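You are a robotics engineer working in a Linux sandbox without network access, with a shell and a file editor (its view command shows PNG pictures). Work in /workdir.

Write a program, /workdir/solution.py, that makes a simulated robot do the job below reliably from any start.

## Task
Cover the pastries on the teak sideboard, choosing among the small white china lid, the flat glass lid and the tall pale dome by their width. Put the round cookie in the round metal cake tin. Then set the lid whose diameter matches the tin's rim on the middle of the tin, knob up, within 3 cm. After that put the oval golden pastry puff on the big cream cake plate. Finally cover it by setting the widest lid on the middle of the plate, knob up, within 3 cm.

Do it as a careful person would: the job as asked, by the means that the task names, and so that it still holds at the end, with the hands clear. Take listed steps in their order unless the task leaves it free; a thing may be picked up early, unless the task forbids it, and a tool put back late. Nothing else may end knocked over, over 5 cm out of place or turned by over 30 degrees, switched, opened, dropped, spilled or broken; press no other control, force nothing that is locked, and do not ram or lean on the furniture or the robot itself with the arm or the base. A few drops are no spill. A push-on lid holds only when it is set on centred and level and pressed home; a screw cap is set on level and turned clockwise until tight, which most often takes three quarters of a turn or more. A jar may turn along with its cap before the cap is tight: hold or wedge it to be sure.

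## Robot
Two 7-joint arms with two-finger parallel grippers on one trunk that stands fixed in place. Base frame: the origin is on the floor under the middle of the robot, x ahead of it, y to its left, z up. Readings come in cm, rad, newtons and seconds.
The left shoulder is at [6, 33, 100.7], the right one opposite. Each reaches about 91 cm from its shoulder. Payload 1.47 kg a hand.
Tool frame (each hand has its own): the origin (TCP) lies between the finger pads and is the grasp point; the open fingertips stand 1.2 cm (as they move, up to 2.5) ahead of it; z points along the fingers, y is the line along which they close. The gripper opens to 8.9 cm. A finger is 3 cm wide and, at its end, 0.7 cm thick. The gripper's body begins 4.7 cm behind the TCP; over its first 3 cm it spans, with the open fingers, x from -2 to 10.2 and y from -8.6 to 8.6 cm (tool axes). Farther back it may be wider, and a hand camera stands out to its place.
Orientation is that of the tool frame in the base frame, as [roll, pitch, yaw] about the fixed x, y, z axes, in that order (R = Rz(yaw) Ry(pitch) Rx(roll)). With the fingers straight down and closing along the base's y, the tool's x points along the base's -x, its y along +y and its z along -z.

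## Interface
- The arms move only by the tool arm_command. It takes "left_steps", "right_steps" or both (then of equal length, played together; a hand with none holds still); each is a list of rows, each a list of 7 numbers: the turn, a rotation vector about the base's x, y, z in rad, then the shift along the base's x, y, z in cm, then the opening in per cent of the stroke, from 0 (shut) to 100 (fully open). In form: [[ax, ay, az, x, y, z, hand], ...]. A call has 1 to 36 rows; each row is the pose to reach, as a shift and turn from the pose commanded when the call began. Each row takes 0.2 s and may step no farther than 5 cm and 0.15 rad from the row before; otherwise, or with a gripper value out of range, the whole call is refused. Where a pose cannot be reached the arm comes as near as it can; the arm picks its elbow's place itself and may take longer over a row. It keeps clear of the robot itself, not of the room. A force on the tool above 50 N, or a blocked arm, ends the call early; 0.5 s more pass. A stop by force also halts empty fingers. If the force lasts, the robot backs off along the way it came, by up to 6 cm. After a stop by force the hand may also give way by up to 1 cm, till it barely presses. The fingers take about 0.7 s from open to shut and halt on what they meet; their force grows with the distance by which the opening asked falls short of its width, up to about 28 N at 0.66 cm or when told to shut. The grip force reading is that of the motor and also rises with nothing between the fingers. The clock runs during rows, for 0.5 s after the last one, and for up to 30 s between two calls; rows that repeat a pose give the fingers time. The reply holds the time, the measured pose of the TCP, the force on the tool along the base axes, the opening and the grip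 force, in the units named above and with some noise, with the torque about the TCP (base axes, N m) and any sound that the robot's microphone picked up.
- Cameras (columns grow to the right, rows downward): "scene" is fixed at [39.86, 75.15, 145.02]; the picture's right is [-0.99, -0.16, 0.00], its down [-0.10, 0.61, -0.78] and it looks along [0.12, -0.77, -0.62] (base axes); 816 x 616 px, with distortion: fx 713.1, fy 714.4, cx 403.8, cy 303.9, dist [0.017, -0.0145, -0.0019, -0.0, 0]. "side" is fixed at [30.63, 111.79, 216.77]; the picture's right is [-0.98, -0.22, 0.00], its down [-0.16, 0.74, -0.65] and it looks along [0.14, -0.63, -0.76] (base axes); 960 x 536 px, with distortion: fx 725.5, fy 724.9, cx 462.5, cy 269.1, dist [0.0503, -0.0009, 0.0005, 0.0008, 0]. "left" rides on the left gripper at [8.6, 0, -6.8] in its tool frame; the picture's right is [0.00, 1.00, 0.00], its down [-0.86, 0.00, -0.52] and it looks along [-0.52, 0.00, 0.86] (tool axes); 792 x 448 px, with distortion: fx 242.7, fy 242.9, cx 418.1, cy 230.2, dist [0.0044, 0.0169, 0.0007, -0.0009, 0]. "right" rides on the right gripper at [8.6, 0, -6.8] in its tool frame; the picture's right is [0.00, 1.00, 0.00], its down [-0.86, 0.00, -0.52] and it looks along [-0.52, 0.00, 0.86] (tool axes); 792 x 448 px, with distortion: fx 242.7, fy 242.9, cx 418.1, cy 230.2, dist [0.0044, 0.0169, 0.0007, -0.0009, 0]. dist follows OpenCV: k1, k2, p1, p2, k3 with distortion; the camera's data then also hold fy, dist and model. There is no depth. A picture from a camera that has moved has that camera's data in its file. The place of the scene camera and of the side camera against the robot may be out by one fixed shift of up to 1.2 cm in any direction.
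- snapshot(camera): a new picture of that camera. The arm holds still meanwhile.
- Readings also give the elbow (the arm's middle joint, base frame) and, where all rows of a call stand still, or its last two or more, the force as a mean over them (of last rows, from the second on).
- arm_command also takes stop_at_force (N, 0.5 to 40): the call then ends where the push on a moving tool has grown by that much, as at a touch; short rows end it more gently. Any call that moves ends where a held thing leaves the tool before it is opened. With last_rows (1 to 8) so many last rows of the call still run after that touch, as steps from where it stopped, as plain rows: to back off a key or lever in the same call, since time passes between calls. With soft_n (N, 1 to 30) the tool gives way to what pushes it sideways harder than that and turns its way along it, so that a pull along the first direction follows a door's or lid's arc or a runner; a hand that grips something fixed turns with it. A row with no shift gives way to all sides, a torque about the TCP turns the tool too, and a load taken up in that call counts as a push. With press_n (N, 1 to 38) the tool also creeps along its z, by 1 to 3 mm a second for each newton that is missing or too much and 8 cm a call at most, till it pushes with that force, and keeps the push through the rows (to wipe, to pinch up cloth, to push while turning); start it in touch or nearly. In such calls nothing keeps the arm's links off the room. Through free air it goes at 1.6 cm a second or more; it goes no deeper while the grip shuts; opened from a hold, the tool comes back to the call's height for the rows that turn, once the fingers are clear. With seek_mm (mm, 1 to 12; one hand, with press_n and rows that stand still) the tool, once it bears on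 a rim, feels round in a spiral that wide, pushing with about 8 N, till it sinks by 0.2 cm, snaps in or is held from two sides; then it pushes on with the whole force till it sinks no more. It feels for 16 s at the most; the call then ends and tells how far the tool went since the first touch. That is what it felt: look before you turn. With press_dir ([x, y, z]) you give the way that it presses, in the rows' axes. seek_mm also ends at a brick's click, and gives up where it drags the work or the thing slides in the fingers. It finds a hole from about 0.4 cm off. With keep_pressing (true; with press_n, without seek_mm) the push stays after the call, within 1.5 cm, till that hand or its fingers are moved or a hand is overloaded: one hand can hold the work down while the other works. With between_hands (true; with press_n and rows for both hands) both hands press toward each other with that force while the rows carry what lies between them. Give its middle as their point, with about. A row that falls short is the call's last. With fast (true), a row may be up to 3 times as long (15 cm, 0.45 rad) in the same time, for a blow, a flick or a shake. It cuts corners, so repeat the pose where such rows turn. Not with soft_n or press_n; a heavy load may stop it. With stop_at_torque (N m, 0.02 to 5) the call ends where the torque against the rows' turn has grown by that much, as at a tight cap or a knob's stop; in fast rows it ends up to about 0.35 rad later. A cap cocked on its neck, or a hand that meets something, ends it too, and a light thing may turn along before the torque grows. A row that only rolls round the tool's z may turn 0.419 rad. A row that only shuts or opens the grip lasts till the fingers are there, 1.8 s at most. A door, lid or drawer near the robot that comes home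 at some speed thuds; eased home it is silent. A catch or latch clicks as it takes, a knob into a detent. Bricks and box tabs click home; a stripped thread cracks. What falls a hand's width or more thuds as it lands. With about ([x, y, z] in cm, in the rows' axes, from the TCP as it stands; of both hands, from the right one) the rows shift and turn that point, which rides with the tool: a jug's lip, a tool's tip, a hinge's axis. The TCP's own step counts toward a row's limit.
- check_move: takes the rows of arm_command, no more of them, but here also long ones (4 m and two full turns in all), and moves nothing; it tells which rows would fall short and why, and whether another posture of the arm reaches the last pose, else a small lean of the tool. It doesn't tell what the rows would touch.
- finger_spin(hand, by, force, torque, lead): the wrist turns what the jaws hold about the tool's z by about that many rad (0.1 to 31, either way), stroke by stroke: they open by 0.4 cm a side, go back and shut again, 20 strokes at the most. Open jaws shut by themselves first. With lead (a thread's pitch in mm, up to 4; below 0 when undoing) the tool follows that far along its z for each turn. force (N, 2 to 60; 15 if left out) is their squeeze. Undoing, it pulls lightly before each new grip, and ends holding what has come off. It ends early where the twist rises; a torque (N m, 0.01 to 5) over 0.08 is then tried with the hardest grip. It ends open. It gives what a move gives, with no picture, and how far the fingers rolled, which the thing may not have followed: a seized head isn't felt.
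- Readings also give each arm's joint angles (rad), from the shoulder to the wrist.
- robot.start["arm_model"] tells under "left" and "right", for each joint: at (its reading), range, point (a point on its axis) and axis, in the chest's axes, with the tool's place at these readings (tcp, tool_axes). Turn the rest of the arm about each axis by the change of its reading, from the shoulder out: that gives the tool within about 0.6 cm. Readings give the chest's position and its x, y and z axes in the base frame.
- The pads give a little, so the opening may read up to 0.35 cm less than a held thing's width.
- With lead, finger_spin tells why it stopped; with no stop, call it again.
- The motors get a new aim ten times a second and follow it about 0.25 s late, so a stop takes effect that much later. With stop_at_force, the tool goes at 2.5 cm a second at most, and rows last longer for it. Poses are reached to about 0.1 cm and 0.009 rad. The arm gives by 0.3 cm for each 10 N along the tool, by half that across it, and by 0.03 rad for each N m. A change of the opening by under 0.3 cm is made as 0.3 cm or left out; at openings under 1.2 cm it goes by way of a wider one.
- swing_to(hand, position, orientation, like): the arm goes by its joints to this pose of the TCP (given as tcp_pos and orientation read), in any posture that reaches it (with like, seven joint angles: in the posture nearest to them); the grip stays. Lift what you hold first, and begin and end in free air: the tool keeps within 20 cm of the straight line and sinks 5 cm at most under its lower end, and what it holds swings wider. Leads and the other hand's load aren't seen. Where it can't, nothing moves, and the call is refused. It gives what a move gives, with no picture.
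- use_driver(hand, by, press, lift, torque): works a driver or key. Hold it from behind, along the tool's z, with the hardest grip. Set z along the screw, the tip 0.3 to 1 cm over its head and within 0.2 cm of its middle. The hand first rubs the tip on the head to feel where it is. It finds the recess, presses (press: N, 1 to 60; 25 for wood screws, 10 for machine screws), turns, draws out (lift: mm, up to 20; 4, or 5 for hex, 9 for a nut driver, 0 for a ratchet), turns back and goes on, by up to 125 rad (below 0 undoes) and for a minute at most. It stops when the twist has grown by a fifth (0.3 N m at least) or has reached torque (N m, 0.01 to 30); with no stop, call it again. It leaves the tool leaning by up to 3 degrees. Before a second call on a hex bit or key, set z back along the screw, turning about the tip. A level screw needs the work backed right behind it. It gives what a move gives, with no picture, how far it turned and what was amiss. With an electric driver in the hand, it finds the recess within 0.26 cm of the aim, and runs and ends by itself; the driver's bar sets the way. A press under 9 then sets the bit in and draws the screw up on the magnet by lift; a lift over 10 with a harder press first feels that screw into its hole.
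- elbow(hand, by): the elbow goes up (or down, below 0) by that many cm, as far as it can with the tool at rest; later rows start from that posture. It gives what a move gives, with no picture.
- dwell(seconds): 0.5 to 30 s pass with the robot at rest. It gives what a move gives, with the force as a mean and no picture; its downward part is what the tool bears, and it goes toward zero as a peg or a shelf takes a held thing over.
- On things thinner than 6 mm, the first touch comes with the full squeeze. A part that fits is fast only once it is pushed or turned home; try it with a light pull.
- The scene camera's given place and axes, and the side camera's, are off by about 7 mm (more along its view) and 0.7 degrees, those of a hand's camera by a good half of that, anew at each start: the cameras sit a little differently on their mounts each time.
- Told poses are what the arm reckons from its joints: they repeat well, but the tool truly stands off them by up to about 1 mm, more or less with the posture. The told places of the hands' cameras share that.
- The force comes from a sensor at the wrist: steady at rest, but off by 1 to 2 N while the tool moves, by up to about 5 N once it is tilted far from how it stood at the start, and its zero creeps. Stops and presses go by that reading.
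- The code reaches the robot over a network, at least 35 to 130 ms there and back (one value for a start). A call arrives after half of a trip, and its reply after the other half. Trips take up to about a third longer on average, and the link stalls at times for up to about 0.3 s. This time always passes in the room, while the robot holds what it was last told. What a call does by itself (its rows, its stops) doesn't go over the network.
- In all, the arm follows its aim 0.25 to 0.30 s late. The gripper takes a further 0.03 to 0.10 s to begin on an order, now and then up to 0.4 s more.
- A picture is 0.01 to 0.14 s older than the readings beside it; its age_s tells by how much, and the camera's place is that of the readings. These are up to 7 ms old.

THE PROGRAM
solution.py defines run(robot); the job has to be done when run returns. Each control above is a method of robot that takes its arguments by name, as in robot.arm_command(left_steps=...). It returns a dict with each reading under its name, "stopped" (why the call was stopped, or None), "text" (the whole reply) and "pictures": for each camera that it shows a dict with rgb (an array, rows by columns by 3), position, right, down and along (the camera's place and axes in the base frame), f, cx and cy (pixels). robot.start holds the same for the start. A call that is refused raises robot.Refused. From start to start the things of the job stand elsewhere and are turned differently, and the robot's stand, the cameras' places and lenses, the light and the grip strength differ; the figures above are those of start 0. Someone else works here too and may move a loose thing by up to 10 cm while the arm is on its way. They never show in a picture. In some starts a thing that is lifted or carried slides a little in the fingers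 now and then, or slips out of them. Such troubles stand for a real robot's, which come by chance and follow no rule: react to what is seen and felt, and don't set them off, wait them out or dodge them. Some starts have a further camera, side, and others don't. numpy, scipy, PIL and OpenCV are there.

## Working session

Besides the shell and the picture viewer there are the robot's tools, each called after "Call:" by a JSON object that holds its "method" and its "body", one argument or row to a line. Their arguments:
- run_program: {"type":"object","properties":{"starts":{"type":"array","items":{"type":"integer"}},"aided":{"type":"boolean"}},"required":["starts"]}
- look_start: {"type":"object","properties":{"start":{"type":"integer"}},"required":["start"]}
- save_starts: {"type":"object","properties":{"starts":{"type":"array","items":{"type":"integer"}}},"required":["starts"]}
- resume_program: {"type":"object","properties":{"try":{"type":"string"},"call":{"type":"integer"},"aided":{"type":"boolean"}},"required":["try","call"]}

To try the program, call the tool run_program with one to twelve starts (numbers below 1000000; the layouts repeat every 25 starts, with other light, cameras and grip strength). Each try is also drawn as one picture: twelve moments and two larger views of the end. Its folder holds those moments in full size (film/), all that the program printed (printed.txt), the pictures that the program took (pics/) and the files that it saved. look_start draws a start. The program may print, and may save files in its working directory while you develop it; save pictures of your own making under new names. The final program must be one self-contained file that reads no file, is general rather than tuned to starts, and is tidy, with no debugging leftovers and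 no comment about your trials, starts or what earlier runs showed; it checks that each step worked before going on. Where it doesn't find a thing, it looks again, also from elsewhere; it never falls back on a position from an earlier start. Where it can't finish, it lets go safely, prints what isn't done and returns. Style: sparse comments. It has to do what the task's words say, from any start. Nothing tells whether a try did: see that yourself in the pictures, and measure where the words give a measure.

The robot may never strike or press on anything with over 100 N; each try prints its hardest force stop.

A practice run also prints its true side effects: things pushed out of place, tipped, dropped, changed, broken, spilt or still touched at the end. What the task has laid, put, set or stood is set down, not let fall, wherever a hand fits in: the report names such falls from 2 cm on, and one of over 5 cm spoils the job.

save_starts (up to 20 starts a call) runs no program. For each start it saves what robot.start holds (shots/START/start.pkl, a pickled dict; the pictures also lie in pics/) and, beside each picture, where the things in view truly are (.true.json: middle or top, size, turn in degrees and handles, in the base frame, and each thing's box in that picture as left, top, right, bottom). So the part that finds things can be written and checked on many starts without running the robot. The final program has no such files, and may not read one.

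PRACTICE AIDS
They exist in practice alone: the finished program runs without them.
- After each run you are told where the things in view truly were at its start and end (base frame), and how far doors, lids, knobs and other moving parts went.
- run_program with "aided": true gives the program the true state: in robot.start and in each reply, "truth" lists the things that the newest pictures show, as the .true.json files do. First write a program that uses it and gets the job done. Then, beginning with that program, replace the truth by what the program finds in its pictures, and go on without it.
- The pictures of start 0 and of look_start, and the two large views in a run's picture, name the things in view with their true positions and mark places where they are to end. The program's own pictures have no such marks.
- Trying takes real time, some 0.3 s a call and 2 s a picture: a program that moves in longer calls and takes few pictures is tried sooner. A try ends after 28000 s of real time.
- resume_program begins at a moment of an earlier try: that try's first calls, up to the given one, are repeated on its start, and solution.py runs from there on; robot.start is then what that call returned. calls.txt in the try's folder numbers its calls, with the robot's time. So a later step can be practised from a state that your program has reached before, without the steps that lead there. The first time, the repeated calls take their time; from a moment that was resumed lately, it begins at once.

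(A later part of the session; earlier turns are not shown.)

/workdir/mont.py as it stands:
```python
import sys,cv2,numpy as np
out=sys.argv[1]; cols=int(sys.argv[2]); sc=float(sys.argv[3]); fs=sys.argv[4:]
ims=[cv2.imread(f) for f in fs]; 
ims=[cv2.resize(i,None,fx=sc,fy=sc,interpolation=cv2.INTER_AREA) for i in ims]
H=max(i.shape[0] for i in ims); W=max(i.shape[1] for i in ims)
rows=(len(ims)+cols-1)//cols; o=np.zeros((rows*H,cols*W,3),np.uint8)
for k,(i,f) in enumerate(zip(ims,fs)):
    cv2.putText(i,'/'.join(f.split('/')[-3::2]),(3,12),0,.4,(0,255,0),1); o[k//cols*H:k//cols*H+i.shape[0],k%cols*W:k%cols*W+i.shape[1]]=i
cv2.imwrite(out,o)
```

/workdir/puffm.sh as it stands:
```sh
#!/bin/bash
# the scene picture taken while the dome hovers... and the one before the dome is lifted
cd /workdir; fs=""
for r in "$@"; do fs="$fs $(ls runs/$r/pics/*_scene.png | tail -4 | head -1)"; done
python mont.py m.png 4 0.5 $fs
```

View /workdir/m.png

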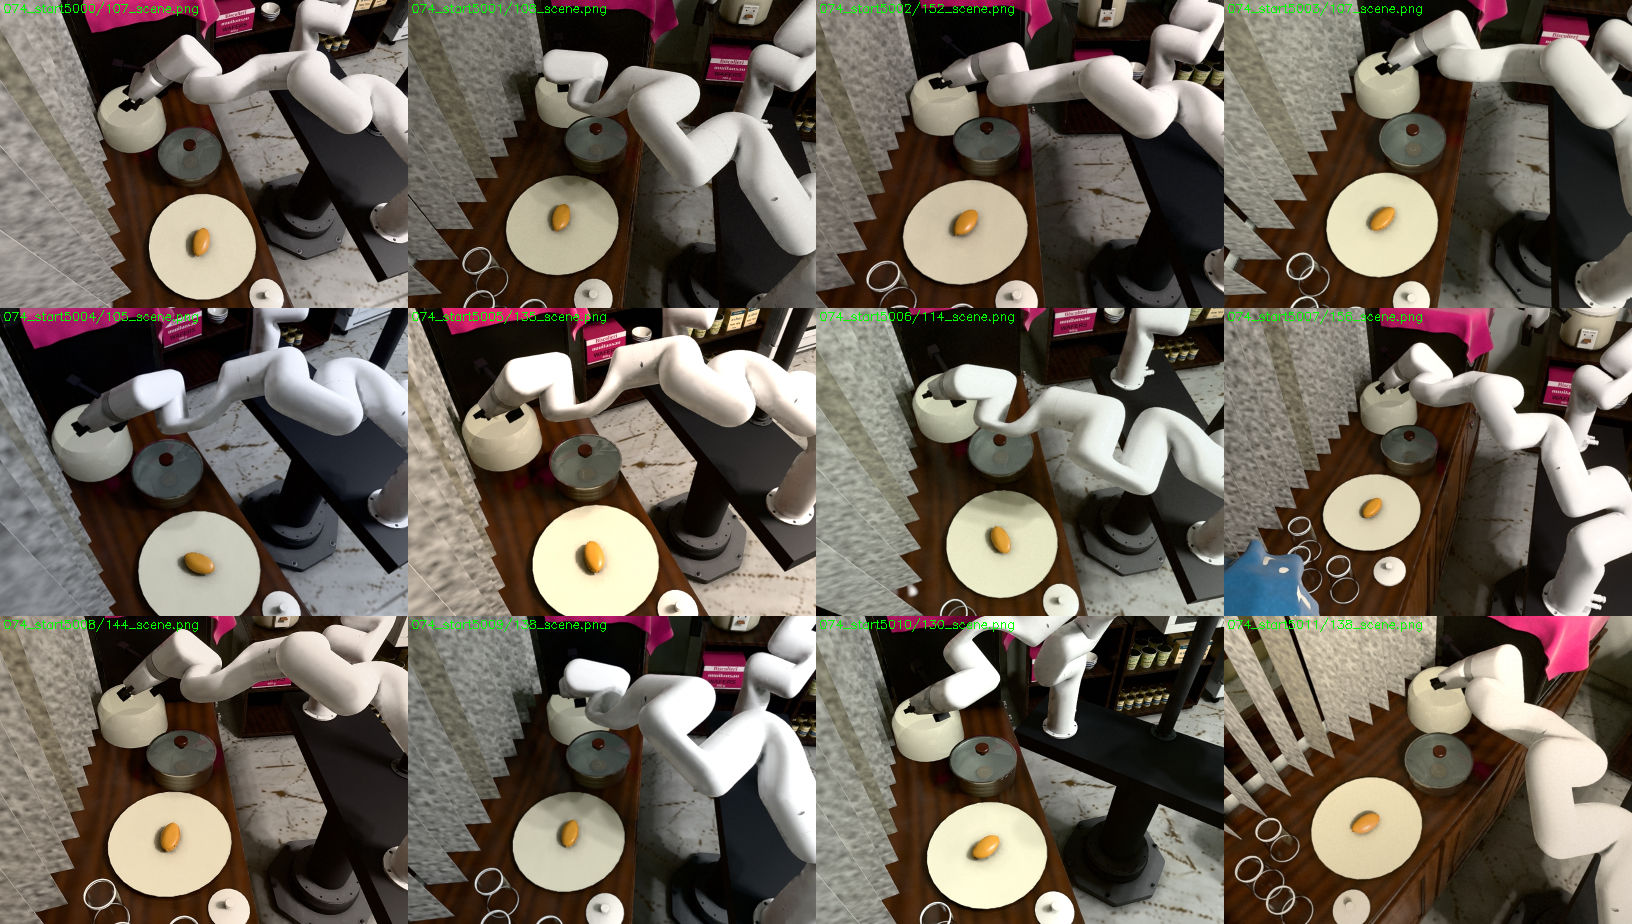

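Call:
{"method": "run_program", "body": {
  "starts": [5012,5013,5014,5015,5016,5017,5018,5019,5020,5021,5022,5023]
}}

```text
start 5012: the program ran to its end; ended at 184 s after 138 calls; force stops 0; side effects: none; picture: runs/075_start5012/film.png
truly, at the start (base frame, cm): cashew cookie middle [55.9, -22.0, 83.4], turned -104.0 degrees; round cake tin middle [59.0, -5.0, 86.0], turned -90.0 degrees; glass pot lid middle [79.0, -4.0, 85.2], turned -90.0 degrees; curry puff middle [49.3, -25.7, 84.3], turned -80.0 degrees; cake plate middle [63.0, 20.0, 83.9], turned -90.0 degrees; cake dome middle [72.7, -24.0, 89.5], turned -90.0 degrees; china mug lid middle [52.0, 37.0, 84.5], turned -90.0 degrees
truly, at the end (base frame, cm): cashew cookie middle [58.9, -4.9, 83.7], turned -54.0 degrees; round cake tin middle [59.0, -5.0, 86.0], turned -90.0 degrees; glass pot lid middle [59.0, -4.9, 91.2], turned -88.0 degrees; cake plate middle [63.0, 20.0, 83.9], turned -90.0 degrees; cake dome middle [63.3, 20.0, 90.5], turned -90.0 degrees; big black oven door middle [48.0, -62.4, 103.1], turned to 0.0 degrees (shut 0.0, open 88.0); pink towel middle [56.4, -66.0, 117.3], its own corners [[45.9, -33.8, 103.7], [47.0, -100.9, 104.9], [77.2, -98.2, 113.3], [77.1, -34.3, 113.0]], 69% lying open; back blind slat middle [87.0, -2.8, 145.5], turned to 0.0 degrees (shut -2.0, open 70.0); back blind slat middle [87.0, 4.9, 145.5], turned to -0.0 degrees (shut -2.0, open 70.0)
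truly, parts that move: big black oven door turns from 0 (shut) to 88 (open) degrees: 0 at the start, 0 to 0 on the way, 0 at the end; back blind slat turns from -2 (shut) to 70 (open) degrees: 0 at the start, 0 to 0 on the way, 0 at the end; back blind slat turns from -2 (shut) to 70 (open) degrees: 0 at the start, 0 to 0 on the way, -0 at the end; teak sideboard eighth door turns from 0 (shut) to 100 (open) degrees: 0 at the start, 0 to 0 on the way, 0 at the end

start 5013: the program ran to its end; ended at 164 s after 112 calls; force stops 0; side effects: none; picture: runs/075_start5013/film.png
truly, at the start (base frame, cm): cashew cookie middle [50.6, -20.6, 83.4], turned -103.0 degrees; round cake tin middle [54.0, -5.0, 86.0], turned -90.0 degrees; glass pot lid middle [74.0, -4.0, 85.2], turned -90.0 degrees; curry puff middle [46.6, -29.3, 84.3], turned 108.0 degrees; cake plate middle [58.0, 20.0, 83.9], turned -90.0 degrees; cake dome middle [67.7, -24.0, 89.5], turned -90.0 degrees; china mug lid middle [47.0, 37.0, 84.5], turned -90.0 degrees; drinking glass middle [56.0, 45.0, 88.8], turned -90.0 degrees
truly, at the end (base frame, cm): cashew cookie middle [54.0, -4.9, 83.7], turned -102.0 degrees; round cake tin middle [54.0, -5.0, 86.0], turned -90.0 degrees; glass pot lid middle [54.0, -5.0, 91.2], turned -76.0 degrees; cake plate middle [58.0, 20.0, 83.9], turned -90.0 degrees; cake dome middle [58.1, 20.0, 90.5], turned -91.0 degrees; big black oven door middle [43.0, -62.4, 103.1], turned to 0.0 degrees (shut 0.0, open 88.0); pink towel middle [51.4, -66.0, 117.3], its own corners [[40.9, -33.8, 103.7], [42.0, -100.9, 104.9], [72.2, -98.2, 113.3], [72.1, -34.3, 113.0]], 69% lying open; back blind slat middle [82.0, -2.8, 145.5], turned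 to 0.0 degrees (shut -2.0, open 70.0); back blind slat middle [82.0, 4.9, 145.5], turned to -0.0 degrees (shut -2.0, open 70.0)
truly, parts that move: big black oven door turns from 0 (shut) to 88 (open) degrees: 0 at the start, 0 to 0 on the way, 0 at the end; back blind slat turns from -2 (shut) to 70 (open) degrees: 0 at the start, 0 to 0 on the way, 0 at the end; back blind slat turns from -2 (shut) to 70 (open) degrees: 0 at the start, 0 to 0 on the way, -0 at the end; back blind slat turns from -2 (shut) to 70 (open) degrees: 0 at the start, 0 to 0 on the way, 0 at the end; teak sideboard eighth door turns from 0 (shut) to 100 (open) degrees: 0 at the start, 0 to 0 on the way, 0 at the end; back blind slat turns from -2 (shut) to 70 (open) degrees: 0 at the start, 0 to 0 on the way, 0 at the end; back blind slat turns from -2 (shut) to 70 (open) degrees: 0 at the start, 0 to 0 on the way, 0 at the end

start 5014: the program ran to its end; ended at 209 s after 151 calls; force stops 0; side effects: none; picture: runs/075_start5014/film.png
truly, at the start (base frame, cm): cashew cookie middle [49.6, -13.6, 83.4], turned -145.0 degrees; round cake tin middle [58.4, 1.7, 86.0], turned 91.0 degrees; glass pot lid middle [79.0, 1.0, 85.2], turned -90.0 degrees; curry puff middle [51.8, -23.2, 84.3], turned 73.0 degrees; cake plate middle [63.0, 25.0, 83.9], turned -90.0 degrees; cake dome middle [72.7, -19.0, 89.5], turned -90.0 degrees; china mug lid middle [52.0, 42.0, 84.5], turned -90.0 degrees; drinking glass middle [61.0, 50.0, 88.8], turned -90.0 degrees; drinking glass middle [75.0, 42.0, 88.8], turned -90.0 degrees; big black oven door middle [48.0, -57.3, 103.1], turned to 0.0 degrees (shut 0.0, open 88.0); drinking glass middle [71.0, 50.0, 88.8],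 turned -90.0 degrees
truly, at the end (base frame, cm): cashew cookie middle [58.4, 1.5, 83.7], turned -146.0 degrees; round cake tin middle [58.4, 1.7, 86.0], turned 91.0 degrees; glass pot lid middle [58.2, 1.7, 91.2], turned -115.0 degrees; cake plate middle [63.0, 25.0, 83.9], turned -90.0 degrees; cake dome middle [63.1, 24.9, 90.5], turned -100.0 degrees; big black oven door middle [48.0, -57.3, 103.1], turned to 0.0 degrees (shut 0.0, open 88.0); pink towel middle [56.4, -61.0, 117.3], its own corners [[45.9, -28.8, 103.7], [47.1, -95.9, 104.9], [77.2, -93.2, 113.3], [77.1, -29.3, 113.0]], 69% lying open; back blind slat middle [87.0, 2.2, 145.5], turned to 0.0 degrees (shut -2.0, open 70.0); back blind slat middle [87.0, 9.9, 145.5], turned to -0.0 degrees (shut -2.0, open 70.0)
truly, parts that move: big black oven door turns from 0 (shut) to 88 (open) degrees: 0 at the start, 0 to 0 on the way, 0 at the end; back blind slat turns from -2 (shut) to 70 (open) degrees: 0 at the start, 0 to 0 on the way, 0 at the end; back blind slat turns from -2 (shut) to 70 (open) degrees: 0 at the start, 0 to 0 on the way, -0 at the end; teak sideboard eighth door turns from 0 (shut) to 100 (open) degrees: 0 at the start, 0 to 0 on the way, 0 at the end
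Trying again: the glass lid slipped out
Trying again: the glass lid slipped out

start 5015: the program ran to its end; ended at 215 s after 163 calls; force stops 0; side effects: none; picture: runs/075_start5015/film.png
truly, at the start (base frame, cm): cashew cookie middle [61.5, -14.7, 83.4], turned -56.0 degrees; round cake tin middle [64.0, 0.0, 86.0], turned -90.0 degrees; glass pot lid middle [84.0, 1.0, 85.2], turned -90.0 degrees; curry puff middle [55.5, -21.9, 84.3], turned 7.0 degrees; cake plate middle [68.0, 25.0, 83.9], turned -90.0 degrees; cake dome middle [77.7, -19.0, 89.5], turned -90.0 degrees; china mug lid middle [57.0, 42.0, 84.5], turned -90.0 degrees
truly, at the end (base frame, cm): cashew cookie middle [63.8, 0.1, 83.7], turned -110.0 degrees; round cake tin middle [64.0, 0.0, 86.0], turned -90.0 degrees; glass pot lid middle [64.0, 0.0, 91.2], turned -86.0 degrees; cake plate middle [68.0, 25.0, 83.9], turned -90.0 degrees; cake dome middle [67.6, 25.0, 90.5], turned -87.0 degrees; big black oven door middle [53.0, -57.4, 103.1], turned to 0.0 degrees (shut 0.0, open 88.0); pink towel middle [61.4, -61.0, 117.3], its own corners [[50.9, -28.8, 103.7], [52.0, -95.9, 104.9], [82.2, -93.3, 113.3], [82.1, -29.3, 113.0]], 69% lying open; back blind slat middle [92.0, 2.2, 145.5], turned to 0.0 degrees (shut -2.0, open 70.0); back blind slat middle [92.0, 9.9, 145.5], turned to -0.0 degrees (shut -2.0, open 70.0)
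truly, parts that move: big black oven door turns from 0 (shut) to 88 (open) degrees: 0 at the start, 0 to 0 on the way, 0 at the end; back blind slat turns from -2 (shut) to 70 (open) degrees: 0 at the start, 0 to 0 on the way, 0 at the end; back blind slat turns from -2 (shut) to 70 (open) degrees: 0 at the start, 0 to 0 on the way, -0 at the end; back blind slat turns from -2 (shut) to 70 (open) degrees: 0 at the start, 0 to 0 on the way, 0 at the end; back blind slat turns from -2 (shut) to 70 (open) degrees: 0 at the start, 0 to 0 on the way, 0 at the end; teak sideboard eighth door turns from 0 (shut) to 100 (open) degrees: 0 at the start, 0 to 0 on the way, 0 at the end

start 5016: the program ran to its end; ended at 149 s after 112 calls; force stops 0; side effects: none; picture: runs/075_start5016/film.png
truly, at the start (base frame, cm): cashew cookie middle [57.5, -13.8, 83.4], turned -74.0 degrees; round cake tin middle [59.0, 0.0, 86.0], turned -90.0 degrees; glass pot lid middle [79.0, 1.0, 85.2], turned -90.0 degrees; curry puff middle [51.0, -23.3, 84.3], turned 69.0 degrees; cake plate middle [63.0, 25.0, 83.9], turned -90.0 degrees; cake dome middle [72.7, -19.0, 89.5], turned -90.0 degrees; big black oven door middle [48.0, -57.4, 103.1], turned to 0.0 degrees (shut 0.0, open 88.0); china mug lid middle [52.0, 42.0, 84.5], turned -90.0 degrees; pink towel middle [56.4, -61.0, 117.3], its own corners [[45.9, -28.8, 103.6], [47.1, -95.9, 104.9], [77.2, -93.2, 113.3], [77.1, -29.3, 113.0]], 69% lying open
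truly, at the end (base frame, cm): cashew cookie middle [58.8, 0.1, 83.7], turned -75.0 degrees; round cake tin middle [59.0, 0.0, 86.0], turned -90.0 degrees; glass pot lid middle [58.9, 0.1, 91.2], turned -90.0 degrees; cake plate middle [63.0, 25.0, 83.9], turned -90.0 degrees; cake dome middle [62.8, 25.1, 90.5], turned -83.0 degrees; big black oven door middle [48.0, -57.4, 103.1], turned to 0.0 degrees (shut 0.0, open 88.0); pink towel middle [56.4, -61.0, 117.3], its own corners [[45.9, -28.8, 103.6], [47.1, -95.9, 104.9], [77.2, -93.2, 113.3], [77.1, -29.3, 113.0]], 69% lying open; back blind slat middle [87.0, 2.2, 145.5], turned to 0.0 degrees (shut -2.0, open 70.0); back blind slat middle [87.0, 9.9, 145.5], turned to 0.0 degrees (shut -2.0, open 70.0)
truly, parts that move: big black oven door turns from 0 (shut) to 88 (open) degrees: 0 at the start, 0 to 0 on the way, 0 at the end; back blind slat turns from -2 (shut) to 70 (open) degrees: 0 at the start, 0 to 0 on the way, 0 at the end; back blind slat turns from -2 (shut) to 70 (open) degrees: 0 at the start, 0 to 0 on the way, 0 at the end; teak sideboard eighth door turns from 0 (shut) to 100 (open) degrees: 0 at the start, 0 to 0 on the way, 0 at the end; back blind slat turns from -2 (shut) to 70 (open) degrees: 0 at the start, 0 to 0 on the way, 0 at the end

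start 5017: the program ran to its end; ended at 177 s after 138 calls; force stops 0; side effects: none; picture: runs/075_start5017/film.png
truly, at the start (base frame, cm): cashew cookie middle [50.6, -12.4, 83.4], turned 178.0 degrees; round cake tin middle [59.0, 0.0, 86.0], turned -90.0 degrees; glass pot lid middle [79.0, 1.0, 85.2], turned -90.0 degrees; curry puff middle [49.7, -23.5, 84.3], turned 24.0 degrees; cake plate middle [63.0, 25.0, 83.9], turned -90.0 degrees; cake dome middle [72.7, -19.0, 89.5], turned -90.0 degrees; big black oven door middle [48.0, -57.4, 103.1], turned to 0.0 degrees (shut 0.0, open 88.0)
truly, at the end (base frame, cm): cashew cookie middle [58.8, 0.1, 83.7], turned 178.0 degrees; round cake tin middle [59.0, 0.0, 86.0], turned -90.0 degrees; glass pot lid middle [58.7, 0.1, 91.2], turned -104.0 degrees; cake plate middle [63.0, 25.0, 83.9], turned -90.0 degrees; cake dome middle [62.8, 24.9, 90.5], turned -90.0 degrees; big black oven door middle [48.0, -57.4, 103.1], turned to 0.0 degrees (shut 0.0, open 88.0); pink towel middle [56.4, -61.0, 117.3], its own corners [[45.9, -28.8, 103.7], [47.0, -95.9, 104.9], [77.2, -93.2, 113.3], [77.1, -29.3, 113.0]], 69% lying open; back blind slat middle [87.0, 2.2, 145.5], turned to 0.0 degrees (shut -2.0, open 70.0); back blind slat middle [87.0, 9.9, 145.5], turned to 0.0 degrees (shut -2.0, open 70.0)
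truly, parts that move: big black oven door turns from 0 (shut) to 88 (open) degrees: 0 at the start, 0 to 0 on the way, 0 at the end; back blind slat turns from -2 (shut) to 70 (open) degrees: 0 at the start, 0 to 0 on the way, 0 at the end; back blind slat turns from -2 (shut) to 70 (open) degrees: 0 at the start, 0 to 0 on the way, 0 at the end; back blind slat turns from -2 (shut) to 70 (open) degrees: 0 at the start, 0 to 0 on the way, 0 at the end; teak sideboard eighth door turns from 0 (shut) to 100 (open) degrees: 0 at the start, 0 to 0 on the way, 0 at the end; back blind slat turns from -2 (shut) to 70 (open) degrees: 0 at the start, 0 to 0 on the way, 0 at the end; back blind slat turns from -2 (shut) to 70 (open) degrees: 0 at the start, 0 to 0 on the way, 0 at the end

start 5018: the program ran to its end; ended at 220 s after 169 calls; force stops 0; side effects: none; picture: runs/075_start5018/film.png
truly, at the start (base frame, cm): cashew cookie middle [52.7, -13.4, 83.4], turned 139.0 degrees; round cake tin middle [59.0, 0.0, 86.0], turned -90.0 degrees; glass pot lid middle [79.0, 1.0, 85.2], turned -90.0 degrees; curry puff middle [56.6, -23.6, 84.3], turned -118.0 degrees; cake plate middle [63.0, 25.0, 83.9], turned -90.0 degrees; cake dome middle [72.7, -19.0, 89.5], turned -90.0 degrees; china mug lid middle [52.0, 42.0, 84.5], turned -90.0 degrees
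truly, at the end (base frame, cm): cashew cookie middle [58.9, 0.1, 83.7], turned 140.0 degrees; round cake tin middle [59.0, 0.0, 86.0], turned -90.0 degrees; glass pot lid middle [58.8, 0.2, 91.2], turned -118.0 degrees; cake plate middle [63.0, 25.0, 83.9], turned -90.0 degrees; cake dome middle [63.1, 25.1, 90.5], turned -87.0 degrees; big black oven door middle [48.0, -57.4, 103.1], turned to 0.0 degrees (shut 0.0, open 88.0); pink towel middle [56.4, -61.0, 117.3], its own corners [[45.9, -28.8, 103.7], [47.0, -95.9, 104.9], [77.2, -93.2, 113.3], [77.1, -29.3, 113.0]], 69% lying open; back blind slat middle [87.0, 2.2, 145.5], turned to 0.0 degrees (shut -2.0, open 70.0); back blind slat middle [87.0, 9.9, 145.5], turned to 0.0 degrees (shut -2.0, open 70.0)
truly, parts that move: big black oven door turns from 0 (shut) to 88 (open) degrees: 0 at the start, 0 to 0 on the way, 0 at the end; teak sideboard eighth door turns from 0 (shut) to 100 (open) degrees: 0 at the start, 0 to 0 on the way, 0 at the end; back blind slat turns from -2 (shut) to 70 (open) degrees: 0 at the start, 0 to 0 on the way, 0 at the end; back blind slat turns from -2 (shut) to 70 (open) degrees: 0 at the start, 0 to 0 on the way, 0 at the end; back blind slat turns from -2 (shut) to 70 (open) degrees: 0 at the start, 0 to 0 on the way, 0 at the end; back blind slat turns from -2 (shut) to 70 (open) degrees: 0 at the start, 0 to 0 on the way, 0 at the end

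start 5019: the program ran to its end; ended at 224 s after 162 calls; force stops 0; side effects: none; picture: runs/075_start5019/film.png
truly, at the start (base frame, cm): cashew cookie middle [65.7, -14.2, 83.4], turned 70.0 degrees; round cake tin middle [69.0, 0.0, 86.0], turned -90.0 degrees; glass pot lid middle [89.0, 1.0, 85.2], turned -90.0 degrees; curry puff middle [64.0, -25.0, 84.3], turned -90.0 degrees; cake plate middle [73.0, 25.0, 83.9], turned -90.0 degrees; cake dome middle [82.7, -19.0, 89.5], turned -90.0 degrees
truly, at the end (base frame, cm): cashew cookie middle [68.8, 0.1, 83.7], turned 87.0 degrees; round cake tin middle [69.0, 0.0, 86.0], turned -90.0 degrees; glass pot lid middle [69.0, 0.0, 91.2], turned -90.0 degrees; curry puff middle [73.2, 25.2, 85.1], turned -41.0 degrees; cake plate middle [73.0, 25.0, 83.9], turned -90.0 degrees; cake dome middle [72.7, 24.7, 90.5], turned -7.0 degrees
truly, parts that move: big black oven door turns from 0 (shut) to 88 (open) degrees: 0 at the start, 0 to 0 on the way, 0 at the end; teak sideboard eighth door turns from 0 (shut) to 100 (open) degrees: 0 at the start, 0 to 0 on the way, 0 at the end

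start 5020: the program ran to its end; ended at 145 s after 112 calls; force stops 0; side effects: none; picture: runs/075_start5020/film.png
truly, at the start (base frame, cm): cashew cookie middle [51.8, -18.4, 83.4], turned -115.0 degrees; round cake tin middle [54.0, -5.0, 86.0], turned -90.0 degrees; glass pot lid middle [74.0, -4.0, 85.2], turned -90.0 degrees; curry puff middle [46.9, -28.5, 84.3], turned -136.0 degrees; cake plate middle [58.0, 20.0, 83.9], turned -90.0 degrees; cake dome middle [67.7, -24.0, 89.5], turned -90.0 degrees; china mug lid middle [47.0, 37.0, 84.5], turned -90.0 degrees; drinking glass middle [56.0, 45.0, 88.8], turned -90.0 degrees
truly, at the end (base frame, cm): cashew cookie middle [54.1, -4.7, 83.7], turned -114.0 degrees; round cake tin middle [54.0, -5.0, 86.0], turned -90.0 degrees; glass pot lid middle [54.1, -4.8, 91.2], turned -107.0 degrees; cake plate middle [58.0, 20.0, 83.9], turned -90.0 degrees; cake dome middle [58.2, 20.2, 90.5], turned -112.0 degrees; big black oven door middle [43.0, -62.4, 103.1], turned to 0.0 degrees (shut 0.0, open 88.0); pink towel middle [51.4, -66.0, 117.3], its own corners [[40.9, -33.8, 103.7], [42.0, -100.9, 104.9], [72.2, -98.2, 113.3], [72.1, -34.3, 113.0]], 69% lying open; back blind slat middle [82.0, -2.8, 145.5], turned to 0.0 degrees (shut -2.0, open 70.0); back blind slat middle [82.0, 4.9, 145.5], turned to 0.0 degrees (shut -2.0, open 70.0)
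truly, parts that move: big black oven door turns from 0 (shut) to 88 (open) degrees: 0 at the start, 0 to 0 on the way, 0 at the end; back blind slat turns from -2 (shut) to 70 (open) degrees: 0 at the start, 0 to 0 on the way, 0 at the end; back blind slat turns from -2 (shut) to 70 (open) degrees: 0 at the start, 0 to 0 on the way, 0 at the end; teak sideboard eighth door turns from 0 (shut) to 100 (open) degrees: 0 at the start, 0 to 0 on the way, 0 at the end

start 5021: the program ran to its end; ended at 198 s after 154 calls; force stops 0; side effects: none; picture: runs/075_start5021/film.png
truly, at the start (base frame, cm): cashew cookie middle [52.6, -20.1, 83.4], turned -178.0 degrees; round cake tin middle [54.0, -5.0, 86.0], turned -90.0 degrees; glass pot lid middle [74.0, -4.0, 85.2], turned -90.0 degrees; curry puff middle [51.7, -30.4, 84.3], turned 166.0 degrees; cake plate middle [58.0, 20.0, 83.9], turned -90.0 degrees; cake dome middle [67.7, -24.0, 89.5], turned -90.0 degrees; china mug lid middle [47.0, 37.0, 84.5], turned -90.0 degrees; drinking glass middle [56.0, 45.0, 88.8], turned -90.0 degrees
truly, at the end (base frame, cm): cashew cookie middle [53.6, -4.7, 83.7], turned 176.0 degrees; round cake tin middle [54.0, -5.0, 86.0], turned -90.0 degrees; glass pot lid middle [53.3, -4.7, 91.2], turned -94.0 degrees; cake plate middle [58.0, 20.0, 83.9], turned -90.0 degrees; cake dome middle [57.8, 20.6, 90.5], turned -97.0 degrees; big black oven door middle [43.0, -62.3, 103.1], turned to 0.0 degrees (shut 0.0, open 88.0); pink towel middle [51.4, -66.0, 117.3], its own corners [[40.9, -33.8, 103.7], [42.1, -100.9, 104.9], [72.2, -98.2, 113.3], [72.1, -34.3, 113.0]], 69% lying open
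truly, parts that move: big black oven door turns from 0 (shut) to 88 (open) degrees: 0 at the start, 0 to 0 on the way, 0 at the end; back blind slat turns from -2 (shut) to 70 (open) degrees: 0 at the start, 0 to 0 on the way, 0 at the end; back blind slat turns from -2 (shut) to 70 (open) degrees: 0 at the start, 0 to 0 on the way, 0 at the end; teak sideboard eighth door turns from 0 (shut) to 100 (open) degrees: 0 at the start, 0 to 0 on the way, 0 at the end; back blind slat turns from -2 (shut) to 70 (open) degrees: 0 at the start, 0 to 0 on the way, 0 at the end; back blind slat turns from -2 (shut) to 70 (open) degrees: 0 at the start, 0 to 0 on the way, 0 at the end; back blind slat turns from -2 (shut) to 70 (open) degrees: 0 at the start, 0 to 0 on the way, 0 at the end; back blind slat turns from -2 (shut) to 70 (open) degrees: 0 at the start, 0 to 0 on the way, 0 at the end
Trying again: the dome slipped out

start 5022: the program ran to its end; ended at 187 s after 146 calls; force stops 0; side effects: none; picture: runs/075_start5022/film.png
truly, at the start (base frame, cm): cashew cookie middle [50.1, -14.8, 83.4], turned 79.0 degrees; round cake tin middle [59.0, 0.0, 86.0], turned -90.0 degrees; glass pot lid middle [79.0, 1.0, 85.2], turned -90.0 degrees; curry puff middle [57.9, -25.0, 84.3], turned -101.0 degrees; cake plate middle [63.0, 25.0, 83.9], turned -90.0 degrees; cake dome middle [72.7, -19.0, 89.5], turned -90.0 degrees
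truly, at the end (base frame, cm): cashew cookie middle [59.0, 0.2, 83.7], turned 77.0 degrees; round cake tin middle [59.0, 0.0, 86.0], turned -90.0 degrees; glass pot lid middle [59.1, 0.1, 91.2], turned -74.0 degrees; cake plate middle [63.0, 25.0, 83.9], turned -90.0 degrees; cake dome middle [63.4, 25.1, 90.5], turned -90.0 degrees; big black oven door middle [48.0, -57.4, 103.1], turned to 0.0 degrees (shut 0.0, open 88.0); pink towel middle [56.4, -61.0, 117.3], its own corners [[45.9, -28.8, 103.7], [47.0, -95.9, 104.9], [77.2, -93.2, 113.3], [77.1, -29.3, 113.0]], 69% lying open; back blind slat middle [87.0, 2.2, 145.5], turned to 0.0 degrees (shut -2.0, open 70.0); back blind slat middle [87.0, 9.9, 145.5], turned to 0.0 degrees (shut -2.0, open 70.0)
truly, parts that move: big black oven door turns from 0 (shut) to 88 (open) degrees: 0 at the start, 0 to 0 on the way, 0 at the end; back blind slat turns from -2 (shut) to 70 (open) degrees: 0 at the start, 0 to 0 on the way, 0 at the end; back blind slat turns from -2 (shut) to 70 (open) degrees: 0 at the start, 0 to 0 on the way, 0 at the end; back blind slat turns from -2 (shut) to 70 (open) degrees: 0 at the start, 0 to 0 on the way, 0 at the end; teak sideboard eighth door turns from 0 (shut) to 100 (open) degrees: 0 at the start, 0 to 0 on the way, 0 at the end; back blind slat turns from -2 (shut) to 70 (open) degrees: 0 at the start, 0 to 0 on the way, 0 at the end; back blind slat turns from -2 (shut) to 70 (open) degrees: 0 at the start, 0 to 0 on the way, 0 at the end

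start 5023: the program ran to its end; ended at 184 s after 139 calls; force stops 0; side effects: none; picture: runs/075_start5023/film.png
truly, at the start (base frame, cm): cashew cookie middle [49.4, -11.3, 83.4], turned 24.0 degrees; round cake tin middle [59.0, 5.0, 86.0], turned -90.0 degrees; glass pot lid middle [79.0, 6.0, 85.2], turned -90.0 degrees; curry puff middle [58.4, -18.5, 84.3], turned 75.0 degrees; cake plate middle [63.0, 30.0, 83.9], turned -90.0 degrees; cake dome middle [72.7, -14.0, 89.5], turned -90.0 degrees; big black oven door middle [48.0, -52.4, 103.1], turned to 0.0 degrees (shut 0.0, open 88.0)
truly, at the end (base frame, cm): cashew cookie middle [59.0, 5.2, 83.7], turned 26.0 degrees; round cake tin middle [59.0, 5.0, 86.0], turned -90.0 degrees; glass pot lid middle [59.0, 5.1, 91.2], turned -99.0 degrees; cake plate middle [63.0, 30.0, 83.9], turned -90.0 degrees; cake dome middle [63.3, 30.1, 90.5], turned -86.0 degrees; big black oven door middle [48.0, -52.4, 103.1], turned to 0.0 degrees (shut 0.0, open 88.0); pink towel middle [56.4, -56.0, 117.3], its own corners [[46.5, -24.2, 103.6], [47.1, -90.9, 104.9], [77.2, -88.2, 113.3], [77.1, -24.3, 113.0]], 68% lying open; back blind slat middle [87.0, 7.2, 145.5], turned to 0.0 degrees (shut -2.0, open 70.0); back blind slat middle [87.0, 14.9, 145.5], turned to 0.0 degrees (shut -2.0, open 70.0)
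truly, parts that move: big black oven door turns from 0 (shut) to 88 (open) degrees: 0 at the start, 0 to 0 on the way, 0 at the end; back blind slat turns from -2 (shut) to 70 (open) degrees: 0 at the start, 0 to 0 on the way, 0 at the end; back blind slat turns from -2 (shut) to 70 (open) degrees: 0 at the start, 0 to 0 on the way, 0 at the end; teak sideboard eighth door turns from 0 (shut) to 100 (open) degrees: 0 at the start, 0 to 0 on the way, 0 at the end; back blind slat turns from -2 (shut) to 70 (open) degrees: 0 at the start, 0 to 0 on the way, 0 at the end; back blind slat turns from -2 (shut) to 70 (open) degrees: 0 at the start, 0 to 0 on the way, 0 at the end; back blind slat turns from -2 (shut) to 70 (open) degrees: 0 at the start, 0 to 0 on the way, 0 at the end
```

```bash
cd /workdir && ./puffm.sh $(cd runs; ls -d 075_*)
```

```text
(no output)
```

View /workdir/m.png

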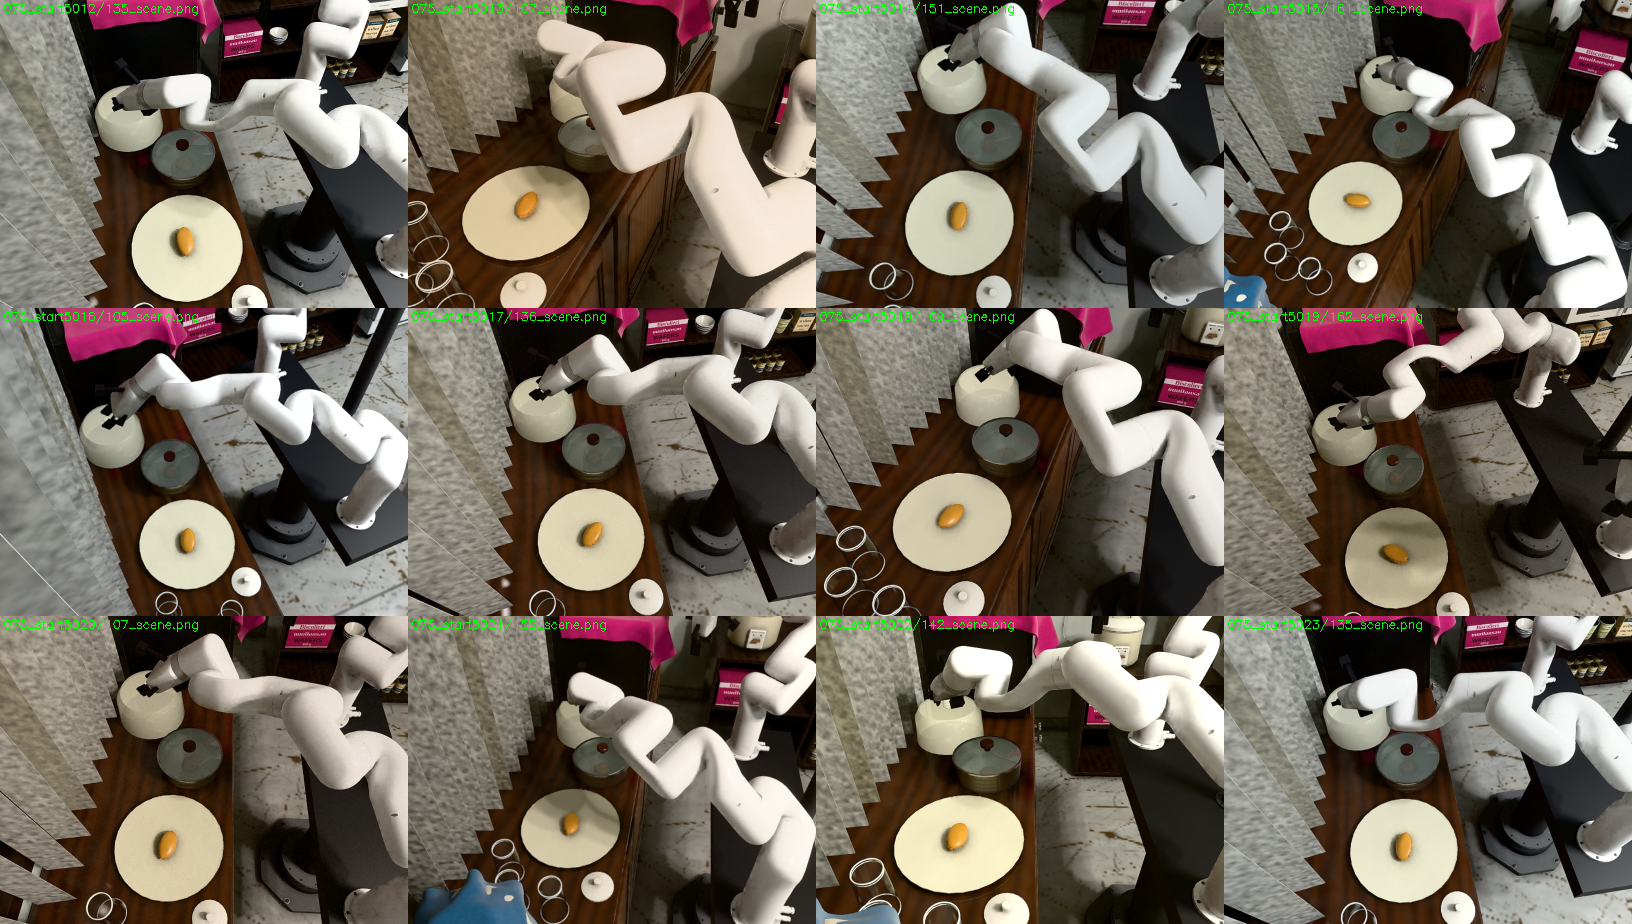

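Call:
{"method": "run_program", "body": {
  "starts": [5024,5035,5027,5046,5034,5044]
}}

```text
start 5024: the program ran to its end; ended at 158 s after 114 calls; force stops 0; side effects: none; picture: runs/076_start5024/film.png
truly, at the start (base frame, cm): cashew cookie middle [56.3, -13.7, 83.4], turned -76.0 degrees; round cake tin middle [59.0, 0.0, 86.0], turned -90.0 degrees; glass pot lid middle [79.0, 1.0, 85.2], turned -90.0 degrees; curry puff middle [53.6, -22.4, 84.3], turned -38.0 degrees; cake plate middle [63.0, 25.0, 83.9], turned -90.0 degrees; cake dome middle [72.7, -19.0, 89.5], turned -90.0 degrees; china mug lid middle [52.0, 42.0, 84.5], turned -90.0 degrees; big black oven door middle [48.0, -57.4, 103.1], turned to 0.0 degrees (shut 0.0, open 88.0)
truly, at the end (base frame, cm): cashew cookie middle [58.8, 0.2, 83.7], turned -78.0 degrees; round cake tin middle [59.0, 0.0, 86.0], turned -90.0 degrees; glass pot lid middle [58.7, 0.2, 91.2], turned -86.0 degrees; cake plate middle [63.0, 25.0, 83.9], turned -90.0 degrees; cake dome middle [63.0, 25.0, 90.5], turned -90.0 degrees; big black oven door middle [48.0, -57.4, 103.1], turned to 0.0 degrees (shut 0.0, open 88.0); pink towel middle [56.4, -61.0, 117.3], its own corners [[45.9, -28.8, 103.7], [47.0, -95.9, 104.9], [77.2, -93.2, 113.3], [77.1, -29.3, 113.0]], 69% lying open; back blind slat middle [87.0, 2.2, 145.5], turned to 0.0 degrees (shut -2.0, open 70.0); back blind slat middle [87.0, 9.9, 145.5], turned to 0.0 degrees (shut -2.0, open 70.0)
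truly, parts that move: big black oven door turns from 0 (shut) to 88 (open) degrees: 0 at the start, 0 to 0 on the way, 0 at the end; back blind slat turns from -2 (shut) to 70 (open) degrees: 0 at the start, 0 to 0 on the way, 0 at the end; back blind slat turns from -2 (shut) to 70 (open) degrees: 0 at the start, 0 to 0 on the way, 0 at the end; teak sideboard eighth door turns from 0 (shut) to 100 (open) degrees: 0 at the start, 0 to 0 on the way, 0 at the end; back blind slat turns from -2 (shut) to 70 (open) degrees: 0 at the start, 0 to 0 on the way, 0 at the end

start 5035: the program ran to its end; ended at 222 s after 162 calls; force stops 0; side effects: fresh cookie was dropped, not set down; cashew cookie was let fall 6 cm into its place; picture: runs/076_start5035/film.png
truly, at the start (base frame, cm): cashew cookie middle [28.6, -43.6, 83.4], turned 121.0 degrees; round cake tin middle [45.3, -38.2, 86.0], turned -135.0 degrees; glass pot lid middle [60.1, -51.6, 85.2], turned -135.0 degrees; curry puff middle [22.4, -50.3, 84.3], turned 108.0 degrees; cake plate middle [65.8, -23.3, 83.9], turned -135.0 degrees; cake dome middle [41.6, -61.3, 89.5], turned -135.0 degrees; back blind slat middle [55.8, -67.2, 145.5], turned to 0.0 degrees (shut -2.0, open 70.0); back blind slat middle [50.4, -72.6, 145.5], turned to 0.0 degrees (shut -2.0, open 70.0); back blind slat middle [61.2, -61.8, 145.5], turned to 0.0 degrees (shut -2.0, open 70.0); back blind slat middle [45.0, -78.0, 145.5], turned to 0.0 degrees (shut -2.0, open 70.0); china mug lid middle [70.0, -3.5, 84.5], turned -135.0 degrees
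truly, at the end (base frame, cm): cashew cookie middle [45.4, -38.2, 83.7], turned -152.0 degrees; round cake tin middle [45.4, -38.5, 86.0], turned -135.0 degrees; glass pot lid middle [45.4, -38.2, 91.2], turned 161.0 degrees; curry puff middle [66.0, -23.4, 85.1], turned 153.0 degrees; cake plate middle [65.8, -23.3, 83.9], turned -135.0 degrees; cake dome middle [65.9, -23.3, 90.5], turned -105.0 degrees; back blind slat middle [72.1, -51.0, 145.5], turned to -0.0 degrees (shut -2.0, open 70.0); back blind slat middle [66.6, -56.4, 145.5], turned to 0.0 degrees (shut -2.0, open 70.0)
truly, parts that move: back blind slat turns from -2 (shut) to 70 (open) degrees: 0 at the start, 0 to 0 on the way, 0 at the end; back blind slat turns from -2 (shut) to 70 (open) degrees: 0 at the start, 0 to 0 on the way, 0 at the end; back blind slat turns from -2 (shut) to 70 (open) degrees: 0 at the start, 0 to 0 on the way, 0 at the end; back blind slat turns from -2 (shut) to 70 (open) degrees: 0 at the start, 0 to 0 on the way, 0 at the end; big black oven door turns from 0 (shut) to 88 (open) degrees: 0 at the start, 0 to 0 on the way, 0 at the end; teak sideboard eighth door turns from 0 (shut) to 100 (open) degrees: 0 at the start, 0 to 0 on the way, 0 at the end; back blind slat turns from -2 (shut) to 70 (open) degrees: -0 at the start, -0 to -0 on the way, -0 at the end; back blind slat turns from -2 (shut) to 70 (open) degrees: 0 at the start, 0 to 0 on the way, 0 at the end

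start 5027: the program ran to its end; ended at 195 s after 135 calls; force stops 0; side effects: none; picture: runs/076_start5027/film.png
truly, at the start (base frame, cm): cashew cookie middle [59.6, -13.8, 83.4], turned 41.0 degrees; round cake tin middle [64.0, 0.0, 86.0], turned -90.0 degrees; glass pot lid middle [84.0, 1.0, 85.2], turned -90.0 degrees; curry puff middle [57.9, -24.6, 84.3], turned -164.0 degrees; cake plate middle [68.0, 25.0, 83.9], turned -90.0 degrees; cake dome middle [77.7, -19.0, 89.5], turned -90.0 degrees; china mug lid middle [57.0, 42.0, 84.5], turned -90.0 degrees
truly, at the end (base frame, cm): cashew cookie middle [64.1, 0.0, 83.7], turned 41.0 degrees; round cake tin middle [64.0, 0.0, 86.0], turned -90.0 degrees; glass pot lid middle [63.9, 0.1, 91.2], turned -90.0 degrees; cake plate middle [68.0, 25.0, 83.9], turned -90.0 degrees; cake dome middle [68.2, 24.9, 90.5], turned -89.0 degrees; big black oven door middle [53.0, -57.4, 103.1], turned to 0.0 degrees (shut 0.0, open 88.0); pink towel middle [61.4, -61.0, 117.3], its own corners [[50.9, -28.8, 103.7], [52.0, -95.9, 104.9], [82.2, -93.3, 113.3], [82.1, -29.3, 113.0]], 69% lying open; back blind slat middle [92.0, 2.2, 145.5], turned to 0.0 degrees (shut -2.0, open 70.0); back blind slat middle [92.0, 9.9, 145.5], turned to 0.0 degrees (shut -2.0, open 70.0); back blind slat middle [92.0, -5.4, 145.5], turned to 0.0 degrees (shut -2.0, open 70.0)
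truly, parts that move: big black oven door turns from 0 (shut) to 88 (open) degrees: 0 at the start, 0 to 0 on the way, 0 at the end; back blind slat turns from -2 (shut) to 70 (open) degrees: 0 at the start, 0 to 0 on the way, 0 at the end; back blind slat turns from -2 (shut) to 70 (open) degrees: 0 at the start, 0 to 0 on the way, 0 at the end; teak sideboard eighth door turns from 0 (shut) to 100 (open) degrees: 0 at the start, 0 to 0 on the way, 0 at the end; back blind slat turns from -2 (shut) to 70 (open) degrees: 0 at the start, 0 to 0 on the way, 0 at the end

start 5046: the program ran to its end; ended at 209 s after 152 calls; force stops 0; side effects: none; picture: runs/076_start5046/film.png
truly, at the start (base frame, cm): cashew cookie middle [52.6, -20.1, 83.4], turned -178.0 degrees; round cake tin middle [54.0, -5.0, 86.0], turned -90.0 degrees; glass pot lid middle [74.0, -4.0, 85.2], turned -90.0 degrees; curry puff middle [51.7, -30.4, 84.3], turned 166.0 degrees; cake plate middle [58.0, 20.0, 83.9], turned -90.0 degrees; cake dome middle [67.7, -24.0, 89.5], turned -90.0 degrees; china mug lid middle [47.0, 37.0, 84.5], turned -90.0 degrees; big black oven door middle [43.0, -62.4, 103.1], turned to 0.0 degrees (shut 0.0, open 88.0); drinking glass middle [56.0, 45.0, 88.8], turned -90.0 degrees
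truly, at the end (base frame, cm): cashew cookie middle [54.0, -5.1, 83.7], turned 180.0 degrees; round cake tin middle [54.0, -5.0, 86.0], turned -90.0 degrees; glass pot lid middle [54.0, -5.1, 91.2], turned -91.0 degrees; cake plate middle [58.0, 20.0, 83.9], turned -90.0 degrees; cake dome middle [57.7, 20.0, 90.5], turned -90.0 degrees; big black oven door middle [43.0, -62.4, 103.1], turned to 0.0 degrees (shut 0.0, open 88.0); pink towel middle [51.4, -66.0, 117.3], its own corners [[41.0, -33.9, 103.6], [42.1, -100.9, 104.9], [72.2, -98.2, 113.3], [72.1, -34.3, 113.0]], 69% lying open; back blind slat middle [82.0, -2.8, 145.5], turned to 0.0 degrees (shut -2.0, open 70.0); back blind slat middle [82.0, 4.9, 145.5], turned to 0.0 degrees (shut -2.0, open 70.0); back blind slat middle [82.0, -10.4, 145.5], turned to 0.0 degrees (shut -2.0, open 70.0); back blind slat middle [82.0, 12.5, 145.5], turned to 0.0 degrees (shut -2.0, open 70.0)
truly, parts that move: big black oven door turns from 0 (shut) to 88 (open) degrees: 0 at the start, 0 to 0 on the way, 0 at the end; back blind slat turns from -2 (shut) to 70 (open) degrees: 0 at the start, 0 to 0 on the way, 0 at the end; back blind slat turns from -2 (shut) to 70 (open) degrees: 0 at the start, 0 to 0 on the way, 0 at the end; teak sideboard eighth door turns from 0 (shut) to 100 (open) degrees: 0 at the start, 0 to 0 on the way, 0 at the end; back blind slat turns from -2 (shut) to 70 (open) degrees: 0 at the start, 0 to 0 on the way, 0 at the end; back blind slat turns from -2 (shut) to 70 (open) degrees: 0 at the start, 0 to 0 on the way, 0 at the end; back blind slat turns from -2 (shut) to 70 (open) degrees: 0 at the start, 0 to 0 on the way, 0 at the end; back blind slat turns from -2 (shut) to 70 (open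) degrees: 0 at the start, 0 to 0 on the way, 0 at the end

start 5034: the program ran to its end; ended at 153 s after 112 calls; force stops 0; side effects: none; picture: runs/076_start5034/film.png
truly, at the start (base frame, cm): cashew cookie middle [44.0, -22.6, 83.4], turned 88.0 degrees; round cake tin middle [54.0, -5.0, 86.0], turned -90.0 degrees; glass pot lid middle [74.0, -4.0, 85.2], turned -90.0 degrees; curry puff middle [52.7, -22.8, 84.3], turned 109.0 degrees; cake plate middle [58.0, 20.0, 83.9], turned -90.0 degrees; cake dome middle [67.7, -24.0, 89.5], turned -90.0 degrees; china mug lid middle [47.0, 37.0, 84.5], turned -90.0 degrees; drinking glass middle [56.0, 45.0, 88.8], turned -90.0 degrees
truly, at the end (base frame, cm): cashew cookie middle [53.9, -4.9, 83.7], turned 88.0 degrees; round cake tin middle [54.0, -5.0, 86.0], turned -90.0 degrees; glass pot lid middle [54.1, -4.9, 91.2], turned -90.0 degrees; cake plate middle [58.0, 20.0, 83.9], turned -90.0 degrees; cake dome middle [58.2, 20.0, 90.5], turned -92.0 degrees; big black oven door middle [43.0, -62.3, 103.1], turned to 0.0 degrees (shut 0.0, open 88.0); pink towel middle [51.4, -66.0, 117.3], its own corners [[40.9, -33.8, 103.7], [42.1, -100.9, 104.9], [72.2, -98.2, 113.3], [72.1, -34.3, 113.0]], 69% lying open; back blind slat middle [82.0, -2.8, 145.5], turned to 0.0 degrees (shut -2.0, open 70.0); back blind slat middle [82.0, 4.9, 145.5], turned to -0.0 degrees (shut -2.0, open 70.0)
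truly, parts that move: big black oven door turns from 0 (shut) to 88 (open) degrees: 0 at the start, 0 to 0 on the way, 0 at the end; back blind slat turns from -2 (shut) to 70 (open) degrees: 0 at the start, 0 to 0 on the way, 0 at the end; back blind slat turns from -2 (shut) to 70 (open) degrees: 0 at the start, 0 to 0 on the way, -0 at the end; teak sideboard eighth door turns from 0 (shut) to 100 (open) degrees: 0 at the start, 0 to 0 on the way, 0 at the end; back blind slat turns from -2 (shut) to 70 (open) degrees: 0 at the start, 0 to 0 on the way, 0 at the end; back blind slat turns from -2 (shut) to 70 (open) degrees: 0 at the start, 0 to 0 on the way, 0 at the end; back blind slat turns from -2 (shut) to 70 (open) degrees: 0 at the start, 0 to 0 on the way, 0 at the end

start 5044: the program ran to its end; ended at 263 s after 198 calls; force stops 0; side effects: none; picture: runs/076_start5044/film.png
truly, at the start (base frame, cm): cashew cookie middle [65.7, -14.2, 83.4], turned 70.0 degrees; round cake tin middle [69.0, 0.0, 86.0], turned -90.0 degrees; glass pot lid middle [89.0, 1.0, 85.2], turned -90.0 degrees; curry puff middle [64.0, -25.0, 84.3], turned -90.0 degrees; cake plate middle [73.0, 25.0, 83.9], turned -90.0 degrees; cake dome middle [82.7, -19.0, 89.5], turned -90.0 degrees; china mug lid middle [62.0, 42.0, 84.5], turned -90.0 degrees
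truly, at the end (base frame, cm): cashew cookie middle [69.2, 0.2, 83.7], turned 91.0 degrees; round cake tin middle [69.0, 0.0, 86.0], turned -90.0 degrees; glass pot lid middle [69.2, 0.0, 91.2], turned -63.0 degrees; curry puff middle [73.2, 24.9, 85.1], turned -43.0 degrees; cake plate middle [73.0, 25.0, 83.9], turned -90.0 degrees; cake dome middle [72.8, 24.5, 90.5], turned -3.0 degrees
truly, parts that move: big black oven door turns from 0 (shut) to 88 (open) degrees: 0 at the start, 0 to 0 on the way, 0 at the end; teak sideboard eighth door turns from 0 (shut) to 100 (open) degrees: 0 at the start, 0 to 0 on the way, 0 at the end; back blind slat turns from -2 (shut) to 70 (open) degrees: 0 at the start, 0 to 0 on the way, 0 at the end
```

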